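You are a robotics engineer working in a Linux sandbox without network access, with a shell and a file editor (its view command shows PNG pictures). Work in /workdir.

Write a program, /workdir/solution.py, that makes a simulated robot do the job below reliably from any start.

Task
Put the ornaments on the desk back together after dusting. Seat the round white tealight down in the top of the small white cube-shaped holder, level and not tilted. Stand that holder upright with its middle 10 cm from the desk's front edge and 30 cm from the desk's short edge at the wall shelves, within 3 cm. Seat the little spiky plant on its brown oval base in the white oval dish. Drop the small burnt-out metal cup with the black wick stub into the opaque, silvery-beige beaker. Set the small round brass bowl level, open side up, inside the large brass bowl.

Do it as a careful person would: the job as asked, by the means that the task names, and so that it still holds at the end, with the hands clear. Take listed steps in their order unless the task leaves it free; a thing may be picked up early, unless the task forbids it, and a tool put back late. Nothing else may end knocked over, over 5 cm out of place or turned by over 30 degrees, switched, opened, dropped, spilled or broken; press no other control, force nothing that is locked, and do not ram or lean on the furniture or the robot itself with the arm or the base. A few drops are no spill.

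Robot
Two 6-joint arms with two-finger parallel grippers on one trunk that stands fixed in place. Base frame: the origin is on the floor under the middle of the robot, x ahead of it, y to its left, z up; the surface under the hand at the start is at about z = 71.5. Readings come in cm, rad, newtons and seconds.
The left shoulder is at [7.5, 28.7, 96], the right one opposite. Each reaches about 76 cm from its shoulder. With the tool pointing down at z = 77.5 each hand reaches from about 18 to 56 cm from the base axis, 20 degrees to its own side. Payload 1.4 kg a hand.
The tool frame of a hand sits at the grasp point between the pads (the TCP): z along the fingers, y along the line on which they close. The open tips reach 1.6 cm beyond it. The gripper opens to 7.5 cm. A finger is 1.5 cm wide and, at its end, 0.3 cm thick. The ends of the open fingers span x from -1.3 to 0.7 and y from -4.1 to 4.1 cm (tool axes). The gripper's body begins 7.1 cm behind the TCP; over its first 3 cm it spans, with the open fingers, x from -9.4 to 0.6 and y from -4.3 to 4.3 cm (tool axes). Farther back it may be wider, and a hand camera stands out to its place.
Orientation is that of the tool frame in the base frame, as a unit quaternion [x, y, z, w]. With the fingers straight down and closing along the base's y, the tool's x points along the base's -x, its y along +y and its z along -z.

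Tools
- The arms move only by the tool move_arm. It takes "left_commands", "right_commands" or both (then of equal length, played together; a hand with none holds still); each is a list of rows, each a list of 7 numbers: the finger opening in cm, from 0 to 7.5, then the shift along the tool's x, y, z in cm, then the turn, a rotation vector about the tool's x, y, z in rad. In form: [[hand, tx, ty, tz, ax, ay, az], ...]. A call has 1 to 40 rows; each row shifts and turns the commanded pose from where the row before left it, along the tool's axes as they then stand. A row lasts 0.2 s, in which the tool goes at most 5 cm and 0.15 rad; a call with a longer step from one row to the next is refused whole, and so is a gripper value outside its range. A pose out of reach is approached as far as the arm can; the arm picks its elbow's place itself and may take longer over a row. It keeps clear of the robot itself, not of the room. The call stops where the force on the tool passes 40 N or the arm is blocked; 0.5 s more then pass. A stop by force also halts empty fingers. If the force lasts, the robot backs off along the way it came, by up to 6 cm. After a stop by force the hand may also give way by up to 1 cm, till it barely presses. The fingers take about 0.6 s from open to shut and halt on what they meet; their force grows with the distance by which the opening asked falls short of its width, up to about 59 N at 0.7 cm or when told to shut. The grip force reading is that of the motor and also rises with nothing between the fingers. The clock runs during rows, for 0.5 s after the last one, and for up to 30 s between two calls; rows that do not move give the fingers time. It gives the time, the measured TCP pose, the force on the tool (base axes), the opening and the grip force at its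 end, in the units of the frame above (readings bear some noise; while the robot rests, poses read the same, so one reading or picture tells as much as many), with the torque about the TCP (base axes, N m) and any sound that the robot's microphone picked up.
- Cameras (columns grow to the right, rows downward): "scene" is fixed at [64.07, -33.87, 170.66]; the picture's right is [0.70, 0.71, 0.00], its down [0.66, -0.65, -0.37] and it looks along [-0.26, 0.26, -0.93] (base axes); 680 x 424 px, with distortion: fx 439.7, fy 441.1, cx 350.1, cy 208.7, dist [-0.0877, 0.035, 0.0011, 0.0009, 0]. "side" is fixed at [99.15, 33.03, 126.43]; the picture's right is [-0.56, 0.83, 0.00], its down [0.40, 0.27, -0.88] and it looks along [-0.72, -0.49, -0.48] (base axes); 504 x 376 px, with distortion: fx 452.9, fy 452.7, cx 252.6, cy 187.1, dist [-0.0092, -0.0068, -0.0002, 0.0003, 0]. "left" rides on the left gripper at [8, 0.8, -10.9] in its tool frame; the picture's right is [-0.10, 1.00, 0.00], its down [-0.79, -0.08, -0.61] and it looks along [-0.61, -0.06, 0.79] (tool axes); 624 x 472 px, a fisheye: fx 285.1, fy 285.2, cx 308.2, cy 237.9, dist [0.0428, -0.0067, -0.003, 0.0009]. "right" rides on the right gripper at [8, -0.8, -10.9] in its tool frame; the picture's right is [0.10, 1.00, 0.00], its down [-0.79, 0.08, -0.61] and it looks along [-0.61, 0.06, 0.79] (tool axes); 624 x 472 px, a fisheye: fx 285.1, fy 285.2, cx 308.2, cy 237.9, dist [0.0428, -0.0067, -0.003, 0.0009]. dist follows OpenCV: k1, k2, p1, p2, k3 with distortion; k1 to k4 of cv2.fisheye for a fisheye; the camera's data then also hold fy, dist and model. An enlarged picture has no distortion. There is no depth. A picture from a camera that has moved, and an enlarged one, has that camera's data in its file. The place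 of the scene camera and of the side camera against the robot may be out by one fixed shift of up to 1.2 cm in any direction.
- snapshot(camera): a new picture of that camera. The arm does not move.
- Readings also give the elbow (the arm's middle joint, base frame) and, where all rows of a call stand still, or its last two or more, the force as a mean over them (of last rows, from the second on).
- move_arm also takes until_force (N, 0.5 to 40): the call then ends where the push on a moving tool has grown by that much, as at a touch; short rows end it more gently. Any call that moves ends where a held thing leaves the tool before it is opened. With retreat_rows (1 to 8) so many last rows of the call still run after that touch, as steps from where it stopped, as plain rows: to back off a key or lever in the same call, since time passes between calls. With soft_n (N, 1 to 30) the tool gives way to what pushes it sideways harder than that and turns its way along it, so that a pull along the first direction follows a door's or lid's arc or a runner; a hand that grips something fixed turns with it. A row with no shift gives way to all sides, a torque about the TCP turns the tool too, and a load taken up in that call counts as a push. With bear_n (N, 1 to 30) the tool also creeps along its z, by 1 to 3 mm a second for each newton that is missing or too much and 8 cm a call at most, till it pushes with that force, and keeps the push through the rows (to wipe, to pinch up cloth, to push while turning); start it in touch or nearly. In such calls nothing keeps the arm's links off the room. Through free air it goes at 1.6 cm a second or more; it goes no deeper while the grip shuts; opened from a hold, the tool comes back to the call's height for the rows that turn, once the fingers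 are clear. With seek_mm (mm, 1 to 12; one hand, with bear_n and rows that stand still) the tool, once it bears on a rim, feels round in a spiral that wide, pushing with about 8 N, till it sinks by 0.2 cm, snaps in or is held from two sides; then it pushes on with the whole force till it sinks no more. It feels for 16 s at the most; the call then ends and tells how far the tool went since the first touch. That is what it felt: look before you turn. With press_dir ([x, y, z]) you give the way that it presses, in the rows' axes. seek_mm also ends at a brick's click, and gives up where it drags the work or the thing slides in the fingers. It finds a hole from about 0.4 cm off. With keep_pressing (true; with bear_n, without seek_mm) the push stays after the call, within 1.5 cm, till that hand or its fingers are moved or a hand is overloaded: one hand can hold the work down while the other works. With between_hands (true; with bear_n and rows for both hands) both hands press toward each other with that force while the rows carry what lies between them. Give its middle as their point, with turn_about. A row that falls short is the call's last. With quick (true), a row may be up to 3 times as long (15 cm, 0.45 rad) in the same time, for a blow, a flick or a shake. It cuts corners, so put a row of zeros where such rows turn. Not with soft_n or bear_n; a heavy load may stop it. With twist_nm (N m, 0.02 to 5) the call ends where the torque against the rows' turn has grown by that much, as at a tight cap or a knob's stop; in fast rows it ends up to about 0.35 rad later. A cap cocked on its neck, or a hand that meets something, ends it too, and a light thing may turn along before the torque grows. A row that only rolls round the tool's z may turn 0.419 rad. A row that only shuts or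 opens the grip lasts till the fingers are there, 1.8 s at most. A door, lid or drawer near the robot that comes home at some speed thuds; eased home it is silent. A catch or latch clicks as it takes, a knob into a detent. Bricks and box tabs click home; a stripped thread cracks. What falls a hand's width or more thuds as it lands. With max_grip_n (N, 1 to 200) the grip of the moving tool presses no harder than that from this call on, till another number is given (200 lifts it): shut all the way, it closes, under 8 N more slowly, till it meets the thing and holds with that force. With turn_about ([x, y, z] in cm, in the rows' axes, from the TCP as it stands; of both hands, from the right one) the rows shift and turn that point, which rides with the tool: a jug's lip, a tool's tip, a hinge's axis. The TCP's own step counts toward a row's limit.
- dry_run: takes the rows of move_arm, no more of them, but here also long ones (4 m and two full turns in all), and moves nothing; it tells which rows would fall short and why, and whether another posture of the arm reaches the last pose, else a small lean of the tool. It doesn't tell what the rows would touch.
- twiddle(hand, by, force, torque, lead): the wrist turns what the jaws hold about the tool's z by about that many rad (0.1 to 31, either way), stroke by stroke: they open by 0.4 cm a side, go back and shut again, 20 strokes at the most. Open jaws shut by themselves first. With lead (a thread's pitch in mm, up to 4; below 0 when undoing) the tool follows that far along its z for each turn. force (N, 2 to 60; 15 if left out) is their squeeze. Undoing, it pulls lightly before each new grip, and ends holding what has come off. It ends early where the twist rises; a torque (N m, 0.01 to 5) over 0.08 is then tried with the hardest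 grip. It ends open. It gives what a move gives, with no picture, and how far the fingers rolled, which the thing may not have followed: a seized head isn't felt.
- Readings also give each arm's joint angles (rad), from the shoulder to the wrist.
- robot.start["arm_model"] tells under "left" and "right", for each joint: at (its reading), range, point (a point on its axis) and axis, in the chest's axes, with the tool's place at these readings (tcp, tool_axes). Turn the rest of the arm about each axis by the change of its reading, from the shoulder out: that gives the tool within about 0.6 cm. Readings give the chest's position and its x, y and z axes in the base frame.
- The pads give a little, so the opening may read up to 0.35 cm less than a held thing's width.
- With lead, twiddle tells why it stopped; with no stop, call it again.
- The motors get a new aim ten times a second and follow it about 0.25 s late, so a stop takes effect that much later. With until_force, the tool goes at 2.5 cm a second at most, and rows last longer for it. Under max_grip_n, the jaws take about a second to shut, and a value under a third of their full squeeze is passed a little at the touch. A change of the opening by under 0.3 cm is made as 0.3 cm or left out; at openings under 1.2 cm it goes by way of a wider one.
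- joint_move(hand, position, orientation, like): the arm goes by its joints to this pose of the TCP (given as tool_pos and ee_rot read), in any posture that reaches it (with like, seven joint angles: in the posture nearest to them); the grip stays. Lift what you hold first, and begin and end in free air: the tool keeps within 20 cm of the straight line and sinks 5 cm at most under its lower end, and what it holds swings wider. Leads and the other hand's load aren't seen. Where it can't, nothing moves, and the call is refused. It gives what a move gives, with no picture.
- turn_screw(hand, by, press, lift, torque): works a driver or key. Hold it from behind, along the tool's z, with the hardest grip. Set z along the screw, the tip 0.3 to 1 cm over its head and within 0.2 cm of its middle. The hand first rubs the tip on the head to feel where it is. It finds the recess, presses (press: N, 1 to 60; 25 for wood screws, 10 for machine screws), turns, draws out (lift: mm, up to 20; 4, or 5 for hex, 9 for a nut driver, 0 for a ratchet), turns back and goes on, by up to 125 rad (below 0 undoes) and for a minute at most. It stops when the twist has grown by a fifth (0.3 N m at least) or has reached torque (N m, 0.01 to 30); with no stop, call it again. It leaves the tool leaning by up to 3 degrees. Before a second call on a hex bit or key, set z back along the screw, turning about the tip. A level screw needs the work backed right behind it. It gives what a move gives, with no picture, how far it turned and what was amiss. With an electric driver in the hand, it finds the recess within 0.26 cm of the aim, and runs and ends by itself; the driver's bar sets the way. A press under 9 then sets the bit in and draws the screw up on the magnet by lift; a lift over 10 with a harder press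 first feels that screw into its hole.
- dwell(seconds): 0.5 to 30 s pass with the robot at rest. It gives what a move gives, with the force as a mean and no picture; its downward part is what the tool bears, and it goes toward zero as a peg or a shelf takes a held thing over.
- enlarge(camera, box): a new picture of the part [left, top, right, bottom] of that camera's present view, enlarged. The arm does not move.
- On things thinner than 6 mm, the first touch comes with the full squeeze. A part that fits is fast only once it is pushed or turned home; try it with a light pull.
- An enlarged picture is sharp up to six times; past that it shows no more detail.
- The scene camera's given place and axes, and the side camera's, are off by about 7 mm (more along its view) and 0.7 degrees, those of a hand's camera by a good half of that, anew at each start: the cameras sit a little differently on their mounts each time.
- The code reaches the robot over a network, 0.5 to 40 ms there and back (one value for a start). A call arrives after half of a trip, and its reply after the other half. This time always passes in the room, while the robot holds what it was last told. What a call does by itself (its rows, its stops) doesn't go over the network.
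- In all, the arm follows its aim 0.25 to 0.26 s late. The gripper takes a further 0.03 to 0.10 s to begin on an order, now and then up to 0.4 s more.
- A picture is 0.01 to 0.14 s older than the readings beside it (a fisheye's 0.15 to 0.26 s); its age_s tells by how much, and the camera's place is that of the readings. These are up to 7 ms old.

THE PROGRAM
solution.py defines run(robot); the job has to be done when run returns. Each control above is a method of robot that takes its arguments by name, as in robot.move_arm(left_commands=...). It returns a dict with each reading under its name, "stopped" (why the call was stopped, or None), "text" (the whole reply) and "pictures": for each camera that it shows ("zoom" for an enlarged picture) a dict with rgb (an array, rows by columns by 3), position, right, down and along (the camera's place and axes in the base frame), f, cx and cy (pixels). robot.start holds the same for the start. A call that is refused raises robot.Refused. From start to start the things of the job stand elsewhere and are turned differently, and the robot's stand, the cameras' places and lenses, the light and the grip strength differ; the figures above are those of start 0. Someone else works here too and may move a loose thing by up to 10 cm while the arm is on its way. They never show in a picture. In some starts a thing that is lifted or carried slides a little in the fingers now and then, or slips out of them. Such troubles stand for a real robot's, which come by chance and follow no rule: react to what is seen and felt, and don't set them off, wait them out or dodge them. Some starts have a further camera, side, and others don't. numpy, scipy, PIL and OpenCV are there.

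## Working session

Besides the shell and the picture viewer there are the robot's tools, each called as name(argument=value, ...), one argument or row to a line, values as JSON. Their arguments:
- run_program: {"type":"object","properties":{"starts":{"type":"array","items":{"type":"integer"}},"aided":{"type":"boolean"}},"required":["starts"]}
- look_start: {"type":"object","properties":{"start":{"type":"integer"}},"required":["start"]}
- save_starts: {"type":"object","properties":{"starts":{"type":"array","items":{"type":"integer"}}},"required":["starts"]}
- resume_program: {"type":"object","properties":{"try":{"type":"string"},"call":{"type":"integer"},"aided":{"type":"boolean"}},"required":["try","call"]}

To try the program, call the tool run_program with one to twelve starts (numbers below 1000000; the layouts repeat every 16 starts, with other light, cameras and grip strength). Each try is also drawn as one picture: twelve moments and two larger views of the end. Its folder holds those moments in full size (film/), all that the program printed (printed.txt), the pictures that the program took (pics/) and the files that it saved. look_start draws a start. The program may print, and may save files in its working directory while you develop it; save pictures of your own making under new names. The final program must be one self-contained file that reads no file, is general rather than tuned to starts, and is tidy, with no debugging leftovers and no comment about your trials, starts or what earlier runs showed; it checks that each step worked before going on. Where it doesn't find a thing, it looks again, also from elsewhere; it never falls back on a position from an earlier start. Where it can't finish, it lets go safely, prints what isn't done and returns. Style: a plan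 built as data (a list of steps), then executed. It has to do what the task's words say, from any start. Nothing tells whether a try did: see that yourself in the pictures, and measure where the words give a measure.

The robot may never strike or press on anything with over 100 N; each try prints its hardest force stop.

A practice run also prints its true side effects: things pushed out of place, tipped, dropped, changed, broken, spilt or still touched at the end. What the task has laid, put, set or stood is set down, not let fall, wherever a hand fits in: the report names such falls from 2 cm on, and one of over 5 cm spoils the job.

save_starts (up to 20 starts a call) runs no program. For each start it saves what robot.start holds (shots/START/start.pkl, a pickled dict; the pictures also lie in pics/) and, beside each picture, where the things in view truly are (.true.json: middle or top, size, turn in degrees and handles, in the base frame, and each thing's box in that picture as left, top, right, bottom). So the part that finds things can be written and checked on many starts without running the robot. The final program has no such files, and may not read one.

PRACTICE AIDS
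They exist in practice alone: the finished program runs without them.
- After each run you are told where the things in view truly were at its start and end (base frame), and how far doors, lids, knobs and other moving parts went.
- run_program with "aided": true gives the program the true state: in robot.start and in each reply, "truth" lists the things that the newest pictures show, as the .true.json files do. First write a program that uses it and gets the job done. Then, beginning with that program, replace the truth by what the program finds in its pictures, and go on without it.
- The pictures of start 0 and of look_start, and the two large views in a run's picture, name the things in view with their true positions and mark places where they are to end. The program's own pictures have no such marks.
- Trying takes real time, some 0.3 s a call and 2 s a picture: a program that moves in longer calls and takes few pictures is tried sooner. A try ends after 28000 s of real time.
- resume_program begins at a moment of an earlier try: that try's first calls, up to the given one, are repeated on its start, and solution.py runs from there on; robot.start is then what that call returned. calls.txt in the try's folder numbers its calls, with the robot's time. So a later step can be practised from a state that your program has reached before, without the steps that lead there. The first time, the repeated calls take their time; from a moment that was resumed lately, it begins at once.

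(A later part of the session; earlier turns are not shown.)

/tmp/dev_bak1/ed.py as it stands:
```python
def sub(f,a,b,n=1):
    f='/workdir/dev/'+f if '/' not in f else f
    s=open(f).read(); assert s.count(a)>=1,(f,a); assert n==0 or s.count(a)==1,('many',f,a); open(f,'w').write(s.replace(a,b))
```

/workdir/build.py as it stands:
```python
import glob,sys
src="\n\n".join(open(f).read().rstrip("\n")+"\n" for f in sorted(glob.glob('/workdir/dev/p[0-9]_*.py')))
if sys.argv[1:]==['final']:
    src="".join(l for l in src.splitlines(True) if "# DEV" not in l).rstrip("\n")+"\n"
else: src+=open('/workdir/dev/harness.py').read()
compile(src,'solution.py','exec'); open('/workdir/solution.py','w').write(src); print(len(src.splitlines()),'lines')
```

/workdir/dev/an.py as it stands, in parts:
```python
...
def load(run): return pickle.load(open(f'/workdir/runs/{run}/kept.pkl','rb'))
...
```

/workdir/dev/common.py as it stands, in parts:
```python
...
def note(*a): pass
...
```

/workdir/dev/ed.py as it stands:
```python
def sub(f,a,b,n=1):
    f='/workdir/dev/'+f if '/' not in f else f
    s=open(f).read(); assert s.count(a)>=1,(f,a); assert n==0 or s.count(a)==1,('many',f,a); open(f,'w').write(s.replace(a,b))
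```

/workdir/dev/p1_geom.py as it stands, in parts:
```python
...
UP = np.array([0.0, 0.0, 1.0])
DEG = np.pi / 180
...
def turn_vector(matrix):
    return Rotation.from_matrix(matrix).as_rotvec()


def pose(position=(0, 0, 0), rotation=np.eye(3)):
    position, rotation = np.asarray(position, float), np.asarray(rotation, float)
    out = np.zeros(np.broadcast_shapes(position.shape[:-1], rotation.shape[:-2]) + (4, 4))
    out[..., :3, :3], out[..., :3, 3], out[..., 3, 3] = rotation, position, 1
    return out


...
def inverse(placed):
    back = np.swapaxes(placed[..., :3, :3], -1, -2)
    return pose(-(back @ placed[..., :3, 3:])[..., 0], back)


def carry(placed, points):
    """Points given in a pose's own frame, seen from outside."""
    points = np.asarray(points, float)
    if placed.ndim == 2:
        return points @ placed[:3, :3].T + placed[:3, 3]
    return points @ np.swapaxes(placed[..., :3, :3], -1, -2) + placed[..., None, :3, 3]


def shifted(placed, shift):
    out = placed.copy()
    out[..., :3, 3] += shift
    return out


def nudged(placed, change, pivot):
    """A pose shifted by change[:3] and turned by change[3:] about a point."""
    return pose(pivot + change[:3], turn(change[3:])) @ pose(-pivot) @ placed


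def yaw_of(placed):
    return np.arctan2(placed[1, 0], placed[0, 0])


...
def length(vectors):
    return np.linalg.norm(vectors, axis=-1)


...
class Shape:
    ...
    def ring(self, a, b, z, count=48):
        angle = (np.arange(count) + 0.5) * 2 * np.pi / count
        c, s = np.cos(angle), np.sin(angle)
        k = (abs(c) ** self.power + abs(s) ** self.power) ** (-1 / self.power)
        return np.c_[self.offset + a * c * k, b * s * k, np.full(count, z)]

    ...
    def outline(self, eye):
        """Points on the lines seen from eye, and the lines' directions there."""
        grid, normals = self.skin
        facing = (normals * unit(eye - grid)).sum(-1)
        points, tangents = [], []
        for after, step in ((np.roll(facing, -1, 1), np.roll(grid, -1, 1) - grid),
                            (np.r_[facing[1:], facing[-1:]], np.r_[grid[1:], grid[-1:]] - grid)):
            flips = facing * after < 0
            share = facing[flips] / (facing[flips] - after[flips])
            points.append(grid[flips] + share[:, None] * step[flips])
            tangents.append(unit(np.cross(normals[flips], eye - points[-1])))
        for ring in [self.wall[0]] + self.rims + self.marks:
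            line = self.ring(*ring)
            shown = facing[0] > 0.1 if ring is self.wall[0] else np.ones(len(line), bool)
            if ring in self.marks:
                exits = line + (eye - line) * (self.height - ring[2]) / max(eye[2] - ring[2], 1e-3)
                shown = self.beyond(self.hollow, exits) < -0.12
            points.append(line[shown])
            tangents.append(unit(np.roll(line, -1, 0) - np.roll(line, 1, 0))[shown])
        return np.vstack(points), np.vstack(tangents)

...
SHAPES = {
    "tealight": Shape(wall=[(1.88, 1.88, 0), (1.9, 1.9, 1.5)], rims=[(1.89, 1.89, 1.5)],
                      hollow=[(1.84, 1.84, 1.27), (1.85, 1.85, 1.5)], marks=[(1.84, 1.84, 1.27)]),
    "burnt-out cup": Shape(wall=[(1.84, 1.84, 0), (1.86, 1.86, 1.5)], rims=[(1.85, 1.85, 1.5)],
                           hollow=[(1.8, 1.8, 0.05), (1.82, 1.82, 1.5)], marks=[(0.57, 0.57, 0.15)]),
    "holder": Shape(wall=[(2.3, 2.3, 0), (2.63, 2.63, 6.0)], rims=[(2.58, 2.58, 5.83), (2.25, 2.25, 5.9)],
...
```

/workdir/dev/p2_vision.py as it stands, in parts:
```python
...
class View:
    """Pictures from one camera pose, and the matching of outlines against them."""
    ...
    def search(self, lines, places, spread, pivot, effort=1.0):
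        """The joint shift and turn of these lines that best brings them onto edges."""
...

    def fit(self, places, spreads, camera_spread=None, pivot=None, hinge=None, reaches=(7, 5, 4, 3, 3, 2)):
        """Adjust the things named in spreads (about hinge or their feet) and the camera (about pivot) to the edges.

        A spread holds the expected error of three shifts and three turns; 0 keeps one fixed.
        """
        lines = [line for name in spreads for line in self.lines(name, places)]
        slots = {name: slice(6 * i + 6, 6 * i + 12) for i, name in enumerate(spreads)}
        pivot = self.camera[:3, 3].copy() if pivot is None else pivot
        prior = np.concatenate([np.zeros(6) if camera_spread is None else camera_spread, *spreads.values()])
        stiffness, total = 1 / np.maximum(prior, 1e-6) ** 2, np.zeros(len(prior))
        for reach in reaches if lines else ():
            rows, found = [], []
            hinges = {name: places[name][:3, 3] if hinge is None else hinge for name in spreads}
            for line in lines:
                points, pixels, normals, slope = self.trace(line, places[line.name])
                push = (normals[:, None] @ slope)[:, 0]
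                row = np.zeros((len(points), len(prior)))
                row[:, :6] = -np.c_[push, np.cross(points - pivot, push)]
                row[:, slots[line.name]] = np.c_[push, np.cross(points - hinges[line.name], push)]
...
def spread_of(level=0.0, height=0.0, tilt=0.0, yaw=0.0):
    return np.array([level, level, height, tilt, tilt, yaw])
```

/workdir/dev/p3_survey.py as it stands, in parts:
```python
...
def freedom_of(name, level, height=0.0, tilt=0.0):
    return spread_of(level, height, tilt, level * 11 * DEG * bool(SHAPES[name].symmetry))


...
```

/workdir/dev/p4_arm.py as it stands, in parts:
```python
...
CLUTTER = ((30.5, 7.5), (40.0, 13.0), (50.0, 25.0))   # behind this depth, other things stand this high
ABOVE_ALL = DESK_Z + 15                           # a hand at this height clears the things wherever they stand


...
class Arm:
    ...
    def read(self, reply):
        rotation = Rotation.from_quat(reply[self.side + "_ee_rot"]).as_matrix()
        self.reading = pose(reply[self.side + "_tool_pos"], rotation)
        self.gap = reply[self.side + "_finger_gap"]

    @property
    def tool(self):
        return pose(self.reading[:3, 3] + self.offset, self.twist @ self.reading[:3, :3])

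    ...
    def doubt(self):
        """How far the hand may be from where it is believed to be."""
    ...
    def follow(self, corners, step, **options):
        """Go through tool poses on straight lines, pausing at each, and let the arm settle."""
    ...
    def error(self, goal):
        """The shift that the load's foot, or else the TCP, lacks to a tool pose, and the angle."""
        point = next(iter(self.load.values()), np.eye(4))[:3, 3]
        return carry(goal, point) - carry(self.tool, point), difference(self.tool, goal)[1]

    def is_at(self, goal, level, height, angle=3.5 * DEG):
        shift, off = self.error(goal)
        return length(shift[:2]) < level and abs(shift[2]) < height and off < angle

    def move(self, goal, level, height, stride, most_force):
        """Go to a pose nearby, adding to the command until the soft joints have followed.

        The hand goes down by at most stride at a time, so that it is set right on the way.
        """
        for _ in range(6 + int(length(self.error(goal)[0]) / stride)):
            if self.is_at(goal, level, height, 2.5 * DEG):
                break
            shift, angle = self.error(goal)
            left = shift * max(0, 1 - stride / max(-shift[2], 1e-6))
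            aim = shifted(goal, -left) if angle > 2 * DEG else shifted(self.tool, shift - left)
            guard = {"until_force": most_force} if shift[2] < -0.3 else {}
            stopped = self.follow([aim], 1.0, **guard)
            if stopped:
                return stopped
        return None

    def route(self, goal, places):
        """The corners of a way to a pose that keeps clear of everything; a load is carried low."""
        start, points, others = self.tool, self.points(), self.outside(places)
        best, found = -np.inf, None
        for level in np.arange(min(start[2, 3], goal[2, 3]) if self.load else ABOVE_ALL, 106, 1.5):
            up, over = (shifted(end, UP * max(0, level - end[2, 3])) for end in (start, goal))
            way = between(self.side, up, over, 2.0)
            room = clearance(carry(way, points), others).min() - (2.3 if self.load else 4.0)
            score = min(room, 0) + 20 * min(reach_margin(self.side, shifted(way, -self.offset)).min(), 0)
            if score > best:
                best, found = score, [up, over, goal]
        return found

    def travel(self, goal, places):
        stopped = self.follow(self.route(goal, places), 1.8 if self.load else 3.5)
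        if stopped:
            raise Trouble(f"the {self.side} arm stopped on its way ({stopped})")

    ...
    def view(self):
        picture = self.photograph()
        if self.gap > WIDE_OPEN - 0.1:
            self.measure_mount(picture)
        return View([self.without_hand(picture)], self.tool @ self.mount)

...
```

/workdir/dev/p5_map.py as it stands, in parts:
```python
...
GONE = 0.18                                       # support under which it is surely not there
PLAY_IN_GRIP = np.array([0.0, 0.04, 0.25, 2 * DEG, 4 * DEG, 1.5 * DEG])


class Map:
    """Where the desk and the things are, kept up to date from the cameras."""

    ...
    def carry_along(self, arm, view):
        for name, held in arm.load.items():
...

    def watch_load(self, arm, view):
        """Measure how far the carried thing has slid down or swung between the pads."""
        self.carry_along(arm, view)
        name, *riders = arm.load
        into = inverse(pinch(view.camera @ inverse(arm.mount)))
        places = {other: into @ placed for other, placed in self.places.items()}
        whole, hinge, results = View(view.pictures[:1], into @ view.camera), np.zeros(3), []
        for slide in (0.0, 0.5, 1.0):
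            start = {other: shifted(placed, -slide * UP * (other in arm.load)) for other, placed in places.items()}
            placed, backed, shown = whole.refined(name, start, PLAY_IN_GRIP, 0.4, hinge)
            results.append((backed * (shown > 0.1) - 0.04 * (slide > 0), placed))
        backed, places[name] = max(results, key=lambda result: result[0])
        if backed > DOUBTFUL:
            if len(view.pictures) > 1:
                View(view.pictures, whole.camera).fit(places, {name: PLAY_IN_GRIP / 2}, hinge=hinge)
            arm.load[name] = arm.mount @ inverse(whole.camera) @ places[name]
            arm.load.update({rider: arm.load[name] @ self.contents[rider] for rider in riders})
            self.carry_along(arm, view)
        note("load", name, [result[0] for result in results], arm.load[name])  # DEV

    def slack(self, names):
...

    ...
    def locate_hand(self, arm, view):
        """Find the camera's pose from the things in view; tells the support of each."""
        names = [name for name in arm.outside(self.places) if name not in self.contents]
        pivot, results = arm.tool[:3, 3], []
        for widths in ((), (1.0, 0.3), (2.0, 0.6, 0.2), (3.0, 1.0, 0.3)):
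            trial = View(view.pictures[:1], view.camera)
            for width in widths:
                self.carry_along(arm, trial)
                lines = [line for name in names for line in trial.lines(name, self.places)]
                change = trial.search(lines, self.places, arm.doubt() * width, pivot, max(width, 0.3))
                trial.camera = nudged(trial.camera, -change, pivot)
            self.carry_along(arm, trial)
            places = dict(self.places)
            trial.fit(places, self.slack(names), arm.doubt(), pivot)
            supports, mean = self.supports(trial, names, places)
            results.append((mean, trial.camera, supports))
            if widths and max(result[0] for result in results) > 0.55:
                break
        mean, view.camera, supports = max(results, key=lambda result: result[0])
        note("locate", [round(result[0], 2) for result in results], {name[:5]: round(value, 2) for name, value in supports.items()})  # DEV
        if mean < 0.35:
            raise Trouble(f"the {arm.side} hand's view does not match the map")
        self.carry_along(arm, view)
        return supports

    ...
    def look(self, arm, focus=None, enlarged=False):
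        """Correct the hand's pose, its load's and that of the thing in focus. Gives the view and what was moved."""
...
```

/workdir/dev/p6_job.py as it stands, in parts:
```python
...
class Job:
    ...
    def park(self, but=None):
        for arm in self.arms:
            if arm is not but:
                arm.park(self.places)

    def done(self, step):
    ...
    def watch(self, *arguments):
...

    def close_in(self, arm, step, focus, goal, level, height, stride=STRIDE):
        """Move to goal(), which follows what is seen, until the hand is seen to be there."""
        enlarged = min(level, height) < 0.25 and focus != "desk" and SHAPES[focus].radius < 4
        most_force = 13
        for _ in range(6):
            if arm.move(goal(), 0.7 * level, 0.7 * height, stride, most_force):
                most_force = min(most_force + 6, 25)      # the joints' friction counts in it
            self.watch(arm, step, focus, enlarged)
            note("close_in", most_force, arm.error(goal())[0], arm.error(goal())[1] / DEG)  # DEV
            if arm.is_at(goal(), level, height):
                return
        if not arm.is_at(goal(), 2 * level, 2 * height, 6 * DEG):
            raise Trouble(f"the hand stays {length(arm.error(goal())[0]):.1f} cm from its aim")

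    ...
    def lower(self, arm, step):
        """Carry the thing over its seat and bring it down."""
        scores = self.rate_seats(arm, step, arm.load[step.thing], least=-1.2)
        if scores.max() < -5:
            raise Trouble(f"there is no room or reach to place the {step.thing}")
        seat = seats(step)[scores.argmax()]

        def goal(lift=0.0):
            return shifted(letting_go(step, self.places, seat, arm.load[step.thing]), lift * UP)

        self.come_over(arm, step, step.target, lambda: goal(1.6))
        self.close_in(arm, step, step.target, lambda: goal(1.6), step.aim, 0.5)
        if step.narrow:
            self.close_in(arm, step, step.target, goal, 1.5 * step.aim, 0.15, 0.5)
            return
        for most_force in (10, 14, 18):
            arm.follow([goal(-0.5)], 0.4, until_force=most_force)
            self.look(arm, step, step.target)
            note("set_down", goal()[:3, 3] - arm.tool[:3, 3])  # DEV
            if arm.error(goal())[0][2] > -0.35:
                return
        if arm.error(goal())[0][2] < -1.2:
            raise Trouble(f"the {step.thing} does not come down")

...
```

View /workdir/pics/a.png

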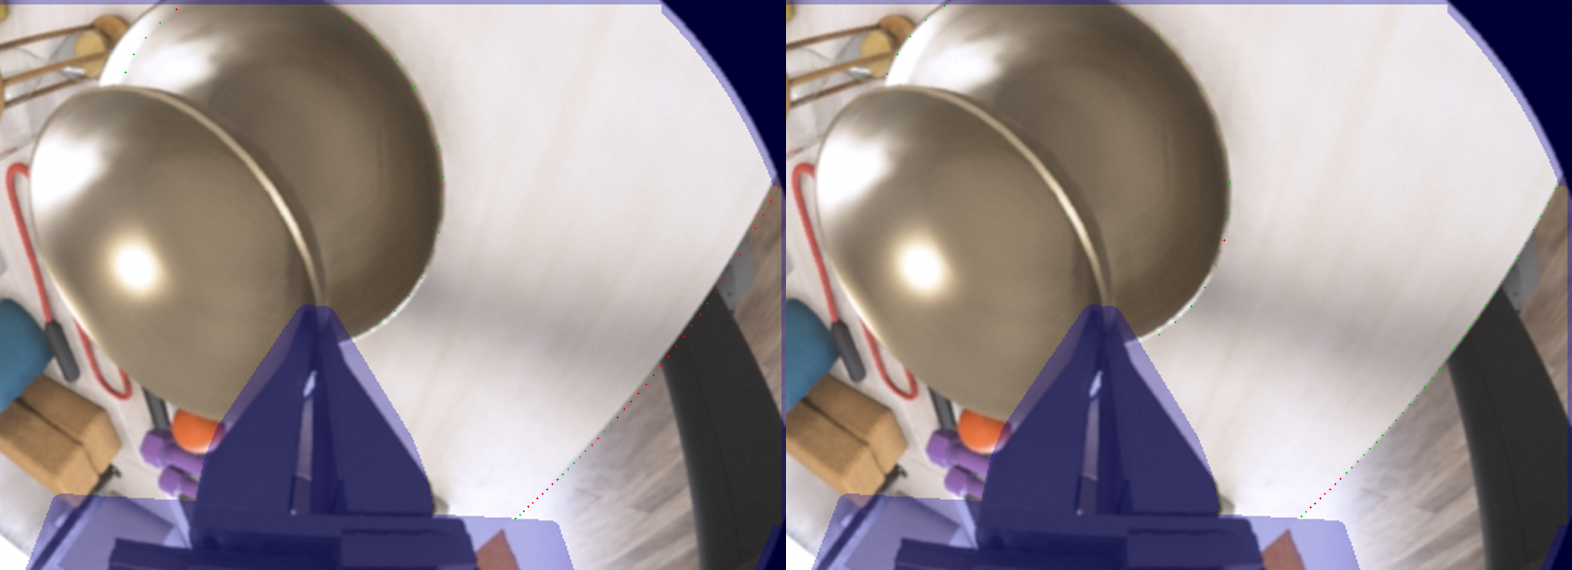

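```bash
cd /workdir && python - <<'EOF'
import sys; sys.path.insert(0,'dev')
from ed import sub
sub('p3_survey.py','''    return spread_of(level, height, tilt, level * 11 * DEG * bool(SHAPES[name].symmetry))''','''    turn_per_cm = 1.2 * DEG if name == "desk" else 11 * DEG * bool(SHAPES[name].symmetry)
    return spread_of(level, height, tilt, level * turn_per_cm)''')
EOF
python dev/t21.py small 009 010 013; python - <<'EOF'
import sys; sys.path.insert(0,'/workdir/dev')
from ed import sub
sub('p1_geom.py',"            line = self.ring(*ring)\n            shown = facing[0] > 0.1 if ring is self.wall[0] else np.ones(len(line), bool)","            line = self.ring(*ring, 96 if ring[0] > 7 else 48)\n            shown = facing[0] > 0.1 if ring is self.wall[0] else np.ones(len(line), bool)")
EOF
python dev/t21.py small 009 010 013
```

```text
010_start20 new [-0.   1.   1.7  1.   1.1  0.2] old [-0.   0.1 -0.1 -0.1 -0.1 -0.1]
013_start45 new [-0.   0.   0.2  0.3  0.1  0.1 -0.  -0.2 -0.2] old [-0.   1.2  1.4  1.4  1.3  2.5  2.4  2.7  2.6]
143 median/p90 new [0.08 0.29] old [0.08 0.34] s/look 0.21
010_start20 new [-0.1  1.   1.7  1.   1.1 -0.2] old [-0.   0.1 -0.1 -0.1 -0.1 -0.1]
013_start45 new [-0.1  0.   0.2  0.2  0.  -0.1 -0.  -0.1 -0.2] old [-0.   1.2  1.4  1.4  1.3  2.5  2.4  2.7  2.6]
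143 median/p90 new [0.08 0.28] old [0.08 0.34] s/look 0.24
```

```bash
cd /workdir && python - <<'EOF'
import sys; sys.path.insert(0,'/workdir/dev')
from ed import sub
sub('p1_geom.py','''def yaw_of(placed):''','''def nudge_between(a, b, pivot):
    """The change that nudges pose a onto pose b."""
    motion = b @ inverse(a)
    return np.r_[carry(motion, pivot) - pivot, turn_vector(motion[:3, :3])]


def yaw_of(placed):''')
sub('p2_vision.py',"    def fit(self, places, spreads, camera_spread=None, pivot=None, hinge=None, reaches=(7, 5, 4, 3, 3, 2)):","    def fit(self, places, spreads, camera_spread=None, pivot=None, expected=None, hinge=None,\n            reaches=(7, 5, 4, 3, 3, 2)):")
sub('p2_vision.py',"0 keeps one fixed.\n","0 keeps one fixed. The camera's\n        counts from its expected pose.\n")
sub('p2_vision.py',"        for reach in reaches if lines else ():","        if expected is not None:\n            total[:6] = nudge_between(expected, self.camera, pivot)\n        for reach in reaches if lines else ():")
s=open('dev/p5_map.py').read()
a=s.index("        pivot, results = arm.tool[:3, 3], []"); b=s.index("        note(\"locate\"")
s=s[:a]+'''        pivot, doubt, results = arm.tool[:3, 3], arm.doubt(), []
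        for rise, widths in SEARCHES:
            trial = View(view.pictures[:1], shifted(view.camera, rise * doubt[2] * UP))
            for width in widths:
                self.carry_along(arm, trial)
                lines = [line for name in names for line in trial.lines(name, self.places)]
                spread = doubt * width * [1, 1, 0.3 if rise else 1, 1, 1, 1]
                change = trial.search(lines, self.places, spread, pivot, max(width, 0.3))
                trial.camera = nudged(trial.camera, -change, pivot)
            self.carry_along(arm, trial)
            places = dict(self.places)
            trial.fit(places, self.slack(names), doubt, pivot, view.camera)
            supports, mean = self.supports(trial, names, places)
            surprise = length(nudge_between(view.camera, trial.camera, pivot) / doubt)
            results.append((mean - PEN * surprise, trial.camera, supports))
            if len(results) >= 4 and max(result[0] for result in results) > 0.55:
                break
        mean, view.camera, supports = max(results, key=lambda result: result[0])
'''+s[b:]
s=s.replace("PLAY_IN_GRIP =",'''PEN = float(__import__("os").environ.get("PEN", 0.015))
SEARCHES = ((0, ()), (0, (1.0, 0.3)), (-1.2, (1.0, 0.3)), (1.2, (1.0, 0.3)), (0, (2.0, 0.6, 0.2)), (0, (3.0, 1.0, 0.3)))
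PLAY_IN_GRIP =''',1)
open('dev/p5_map.py','w').write(s)
EOF
(PEN=0.015 python dev/t21.py small 009 010 013 > /tmp/a1 &  PEN=0.0 python dev/t21.py small 009 010 013 > /tmp/a2; wait); cat /tmp/a1 /tmp/a2
```

```text
013_start45 new [ 0.   0.   0.2  0.2 -0.  -0.1 -0.  -0.1 -0.2] old [-0.   1.2  1.4  1.4  1.3  2.5  2.4  2.7  2.6]
143 median/p90 new [0.06 0.25] old [0.08 0.34] s/look 0.79
013_start45 new [ 0.   0.   0.2  0.2 -0.  -0.1 -0.  -0.1 -0.2] old [-0.   1.2  1.4  1.4  1.3  2.5  2.4  2.7  2.6]
143 median/p90 new [0.07 0.25] old [0.08 0.34] s/look 0.78
```

```bash
cd /workdir && python - <<'EOF'
import sys; sys.path.insert(0,'/workdir/dev')
from ed import sub
f='p5_map.py'
sub(f,'''PEN = float(__import__("os").environ.get("PEN", 0.015))
SEARCHES = ((0, ()), (0, (1.0, 0.3)), (-1.2, (1.0, 0.3)), (1.2, (1.0, 0.3)), (0, (2.0, 0.6, 0.2)), (0, (3.0, 1.0, 0.3)))
PLAY_IN_GRIP = np.array([0.0, 0.04, 0.25, 2 * DEG, 4 * DEG, 1.5 * DEG])
''','''PLAY_IN_GRIP = np.array([0.0, 0.04, 0.25, 2 * DEG, 4 * DEG, 1.5 * DEG])

# Searches for a hand's pose: how much higher each begins and how wide its rounds are, in units of the doubt.
SEARCHES = ((0, ()), (0, (1, 0.3)), (-1.2, (1, 0.3)), (1.2, (1, 0.3)), (0, (2, 0.6, 0.2)), (0, (3, 1, 0.3)))
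''')
sub(f,"PEN * surprise","0.012 * surprise")
sub(f,"for slide in (0.0, 0.5, 1.0):","for slide in np.arange(0, max(places[name][2, 3] + SHAPES[name].height, 0) + 0.8, 0.5):")
sub(f,"- 0.04 * (slide > 0), placed","- 0.04 * (slide > 0) - 0.015 * slide, placed")
f='p4_arm.py'
sub(f,'''        self.gap = reply[self.side + "_finger_gap"]
''','''        self.gap = reply[self.side + "_finger_gap"]
        self.presses = reply[self.side + "_force"][2] > PRESSING
''')
sub(f,"\nABOVE_ALL =","\nPRESSING = 8.0                                    # in N; less may be the friction of the joints\nABOVE_ALL =")
sub(f,'''            if self.is_at(goal, level, height, 2.5 * DEG):''','''            if self.presses or self.is_at(goal, level, height, 2.5 * DEG):''')
sub(f,'''    def route(self, goal''','''    def ease(self):
        """Draw the command up until the hand presses no longer; tells whether it did press."""
        pressed = self.presses
        for _ in range(6):
            if self.presses:
                self.follow([shifted(self.tool, 0.8 * UP)], 1.0)
        return pressed

    def route(self, goal''')
sub(f,'''        stopped = self.follow(self.route(goal, places), 1.8 if self.load else 3.5)
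''','''        corners = self.route(goal, places)
        stopped = self.follow(corners[:1], 1.8) if corners[0][2, 3] > self.tool[2, 3] + 2 else None
        stopped = stopped or self.follow(corners, 1.8 if self.load else 3.5)
''')
f='p6_job.py'
sub(f,'''        """Move to goal(), which follows what is seen, until the hand is seen to be there."""''','''        """Move to goal(), which follows what is seen, until the hand is seen to be there or felt to rest."""''')
sub(f,'''        most_force = 13
''','''        most_force, touches = 13, 0
''')
sub(f,'''            self.watch(arm, step, focus, enlarged)
''','''            touches += arm.ease()
            self.watch(arm, step, focus, enlarged)
''')
sub(f,'''                return
        if not arm.is_at(goal(), 2 * level, 2 * height, 6 * DEG):''','''                return
            if touches == 2:
                height = 1.0 if arm.load and not step.narrow else 0.3
                break
        if not arm.is_at(goal(), 2 * level, 2 * height, 6 * DEG):''')
sub(f,'''            self.look(arm, step, step.target)
            note("set_down", goal()[:3, 3] - arm.tool[:3, 3])  # DEV
            if arm.error(goal())[0][2] > -0.35:
                return
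        if arm.error(goal())[0][2] < -1.2:''','''            rests = arm.ease()
            self.look(arm, step, step.target)
            note("set_down", goal()[:3, 3] - arm.tool[:3, 3])  # DEV
            if rests or arm.error(goal())[0][2] > -0.35:
                break
        if arm.error(goal())[0][2] < -2.0:''')
sub(f,'''        for arm in self.arms:
            if arm.load:
                arm.send''','''        for arm in self.arms:
            arm.ease()
            if arm.load:
                arm.send''')
EOF
python build.py; (python dev/t21.py hol 009 010 013 > /tmp/a1 &  python dev/t21.py plant 009 010 013 > /tmp/a2; wait;python dev/t21.py tea 010 013 > /tmp/a3 &  python dev/t21.py bur 010 013 > /tmp/a4; wait); tail /tmp/a[1-4]
```

```text
1692 lines
==> /tmp/a1 <==
009_start18 new [0.1 0.4 0.4 0.6 0.3 0.1] old [0.1 0.4 0.4 0.6 0.3 0.1]
010_start20 new [ 0.1  0.3 -0.2 -0.4 -0.4 -0.2  0.1] old [ 0.1  3.2  1.5  0.8 -0.   0.1  0. ]
120 median/p90 new [0.12 0.31] old [0.13 0.32] s/look 1.56

==> /tmp/a2 <==
138 median/p90 new [0.16 0.31] old [0.17 0.32] s/look 1.35

==> /tmp/a3 <==
013_start40 new [-0.   0.4  0.2  0.2  0.2  0.1] old [0.7 0.4 0.3 0.2 0.2 0.2]
99 median/p90 new [0.19 0.38] old [0.22 0.38] s/look 1.66

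==> /tmp/a4 <==
84 median/p90 new [0.06 0.21] old [0.06 0.2 ] s/look 1.64
```

```bash
cd /workdir && for f in runs/010_start35 runs/013_start35 runs/013_start22 runs/010_start20 runs/008_start5; do echo $f; grep -B4 "held thing left" $f/log.txt | grep "^   m" | cut -c1-150; grep "^   m" $f/log.txt | grep "g=0.0" | sed -E 's/.*gap=([0-9.]+) gf=([0-9.]+).*/\1 \2/' | awk '{k=int($1+0.5); s[k]+=$2; n[k]++} END{for(k in s) printf "gap~%d gf %.1f; ", k, s[k]/n[k]; print ""}'; done; python - <<'EOF'
import sys; sys.path.insert(0,'/workdir/dev')
from an import *
# slides: change of the truth height relative to the reading among looks with a load
for d in sorted(glob.glob('/workdir/runs/00[89]_*')+glob.glob('/workdir/runs/01[03]_*')):
    first={}; 
    for k in load(os.path.basename(d)):
        a=k['arm']
        if not a or not a['load']: first={}; continue
        n=list(a['load'])[0]; h=a['load'][n][:3,3]
        if n in first and length(h-first[n])>0.55: print(d[14:],k['n'],n,h-first[n]); first[n]=h
        first.setdefault(n,h)
EOF
```

```text
runs/010_start35
   m169 r n=7 g=0.0 d=[-0.37 -1.09 -2.77] pos=[33.39, -16.37, 78.75] F=[0.6, -0.7, -4.8] gap=0.44 gf=57.6  
   m171 r n=26 g=0.0 d=[ -8.66 -14.23   5.32] pos=[33.26, -16.36, 85.12] F=[-1.1, -2.1, -0.8] gap=0.0 gf=44.4 stopped in row 5 (right hand): the held 
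   m191 r n=7 g=0.0 d=[-0.37  1.11 -2.76] pos=[33.93, -28.58, 78.33] F=[-1.3, -0.1, -3.4] gap=0.24 gf=57.7  
   m193 r n=27 g=0.0 d=[-12.5    9.08   3.46] pos=[34.15, -28.58, 86.08] F=[-1.3, 0.1, -2.9] gap=0.0 gf=36.0 stopped in row 6 (right hand): the held t
gap~0 gf 53.5; gap~4 gf 11.1; gap~5 gf 17.5; gap~6 gf 25.5; 
runs/013_start35
   m198 r n=9 g=0.0 d=[-0.43 -1.08 -2.77] pos=[33.23, -16.42, 78.84] F=[-0.3, -1.3, -3.5] gap=0.44 gf=47.3  
   m200 r n=24 g=0.0 d=[ -9.74 -16.87  -1.12] pos=[33.04, -16.37, 87.99] F=[0.4, 0.6, -0.1] gap=0.0 gf=44.5 stopped in row 7 (right hand): the held th
gap~0 gf 53.6; gap~4 gf 11.1; gap~5 gf 17.3; gap~6 gf 25.6; 
runs/013_start22
gap~0 gf 49.6; gap~1 gf 50.7; gap~4 gf 9.6; gap~5 gf 17.8; gap~6 gf 28.9; 
runs/010_start20
gap~0 gf 54.6; gap~4 gf 11.5; gap~5 gf 19.9; gap~6 gf 25.0; 
runs/008_start5
   m31 l n=7 g=0.0 d=[-0.77  0.02 -2.9 ] pos=[45.8, 11.2, 76.23] F=[4.2, -2.7, -5.2] gap=3.67 gf=13.8  
   m33 l n=18 g=0.0 d=[-11.19 -14.44  -4.53] pos=[39.64, 4.64, 83.37] F=[-1.1, 0.8, 0.0] gap=1.99 gf=0.1 stopped in row 11 (left hand): the held thing
gap~0 gf 46.9; gap~2 gf 0.1; gap~4 gf 7.3; gap~5 gf 17.4; gap~6 gf 25.7; 
008_start5 176 small bowl [-0.46  0.06 -0.47]
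009_start15 96 holder [ 0.63 -0.1   0.14]
009_start15 103 holder [-0.7   0.06 -0.23]
009_start18 81 holder [ 0.47  0.03 -0.44]
009_start5 200 small bowl [-0.14  0.25  0.49]
009_start8 197 small bowl [0.23 0.15 0.55]
010_start20 101 holder [ 1.85  0.2  -0.1 ]
010_start20 108 holder [ 0.7   0.04 -0.04]
010_start20 115 holder [-0.35  0.17  1.38]
010_start26 191 small bowl [-0.36 -0.1   1.03]
013_start45 255 small bowl [-0.22 -0.81 -0.38]
013_start45 262 small bowl [-0.26 -0.44 -0.81]
013_start45 265 small bowl [-0.7  -0.43 -0.04]
```

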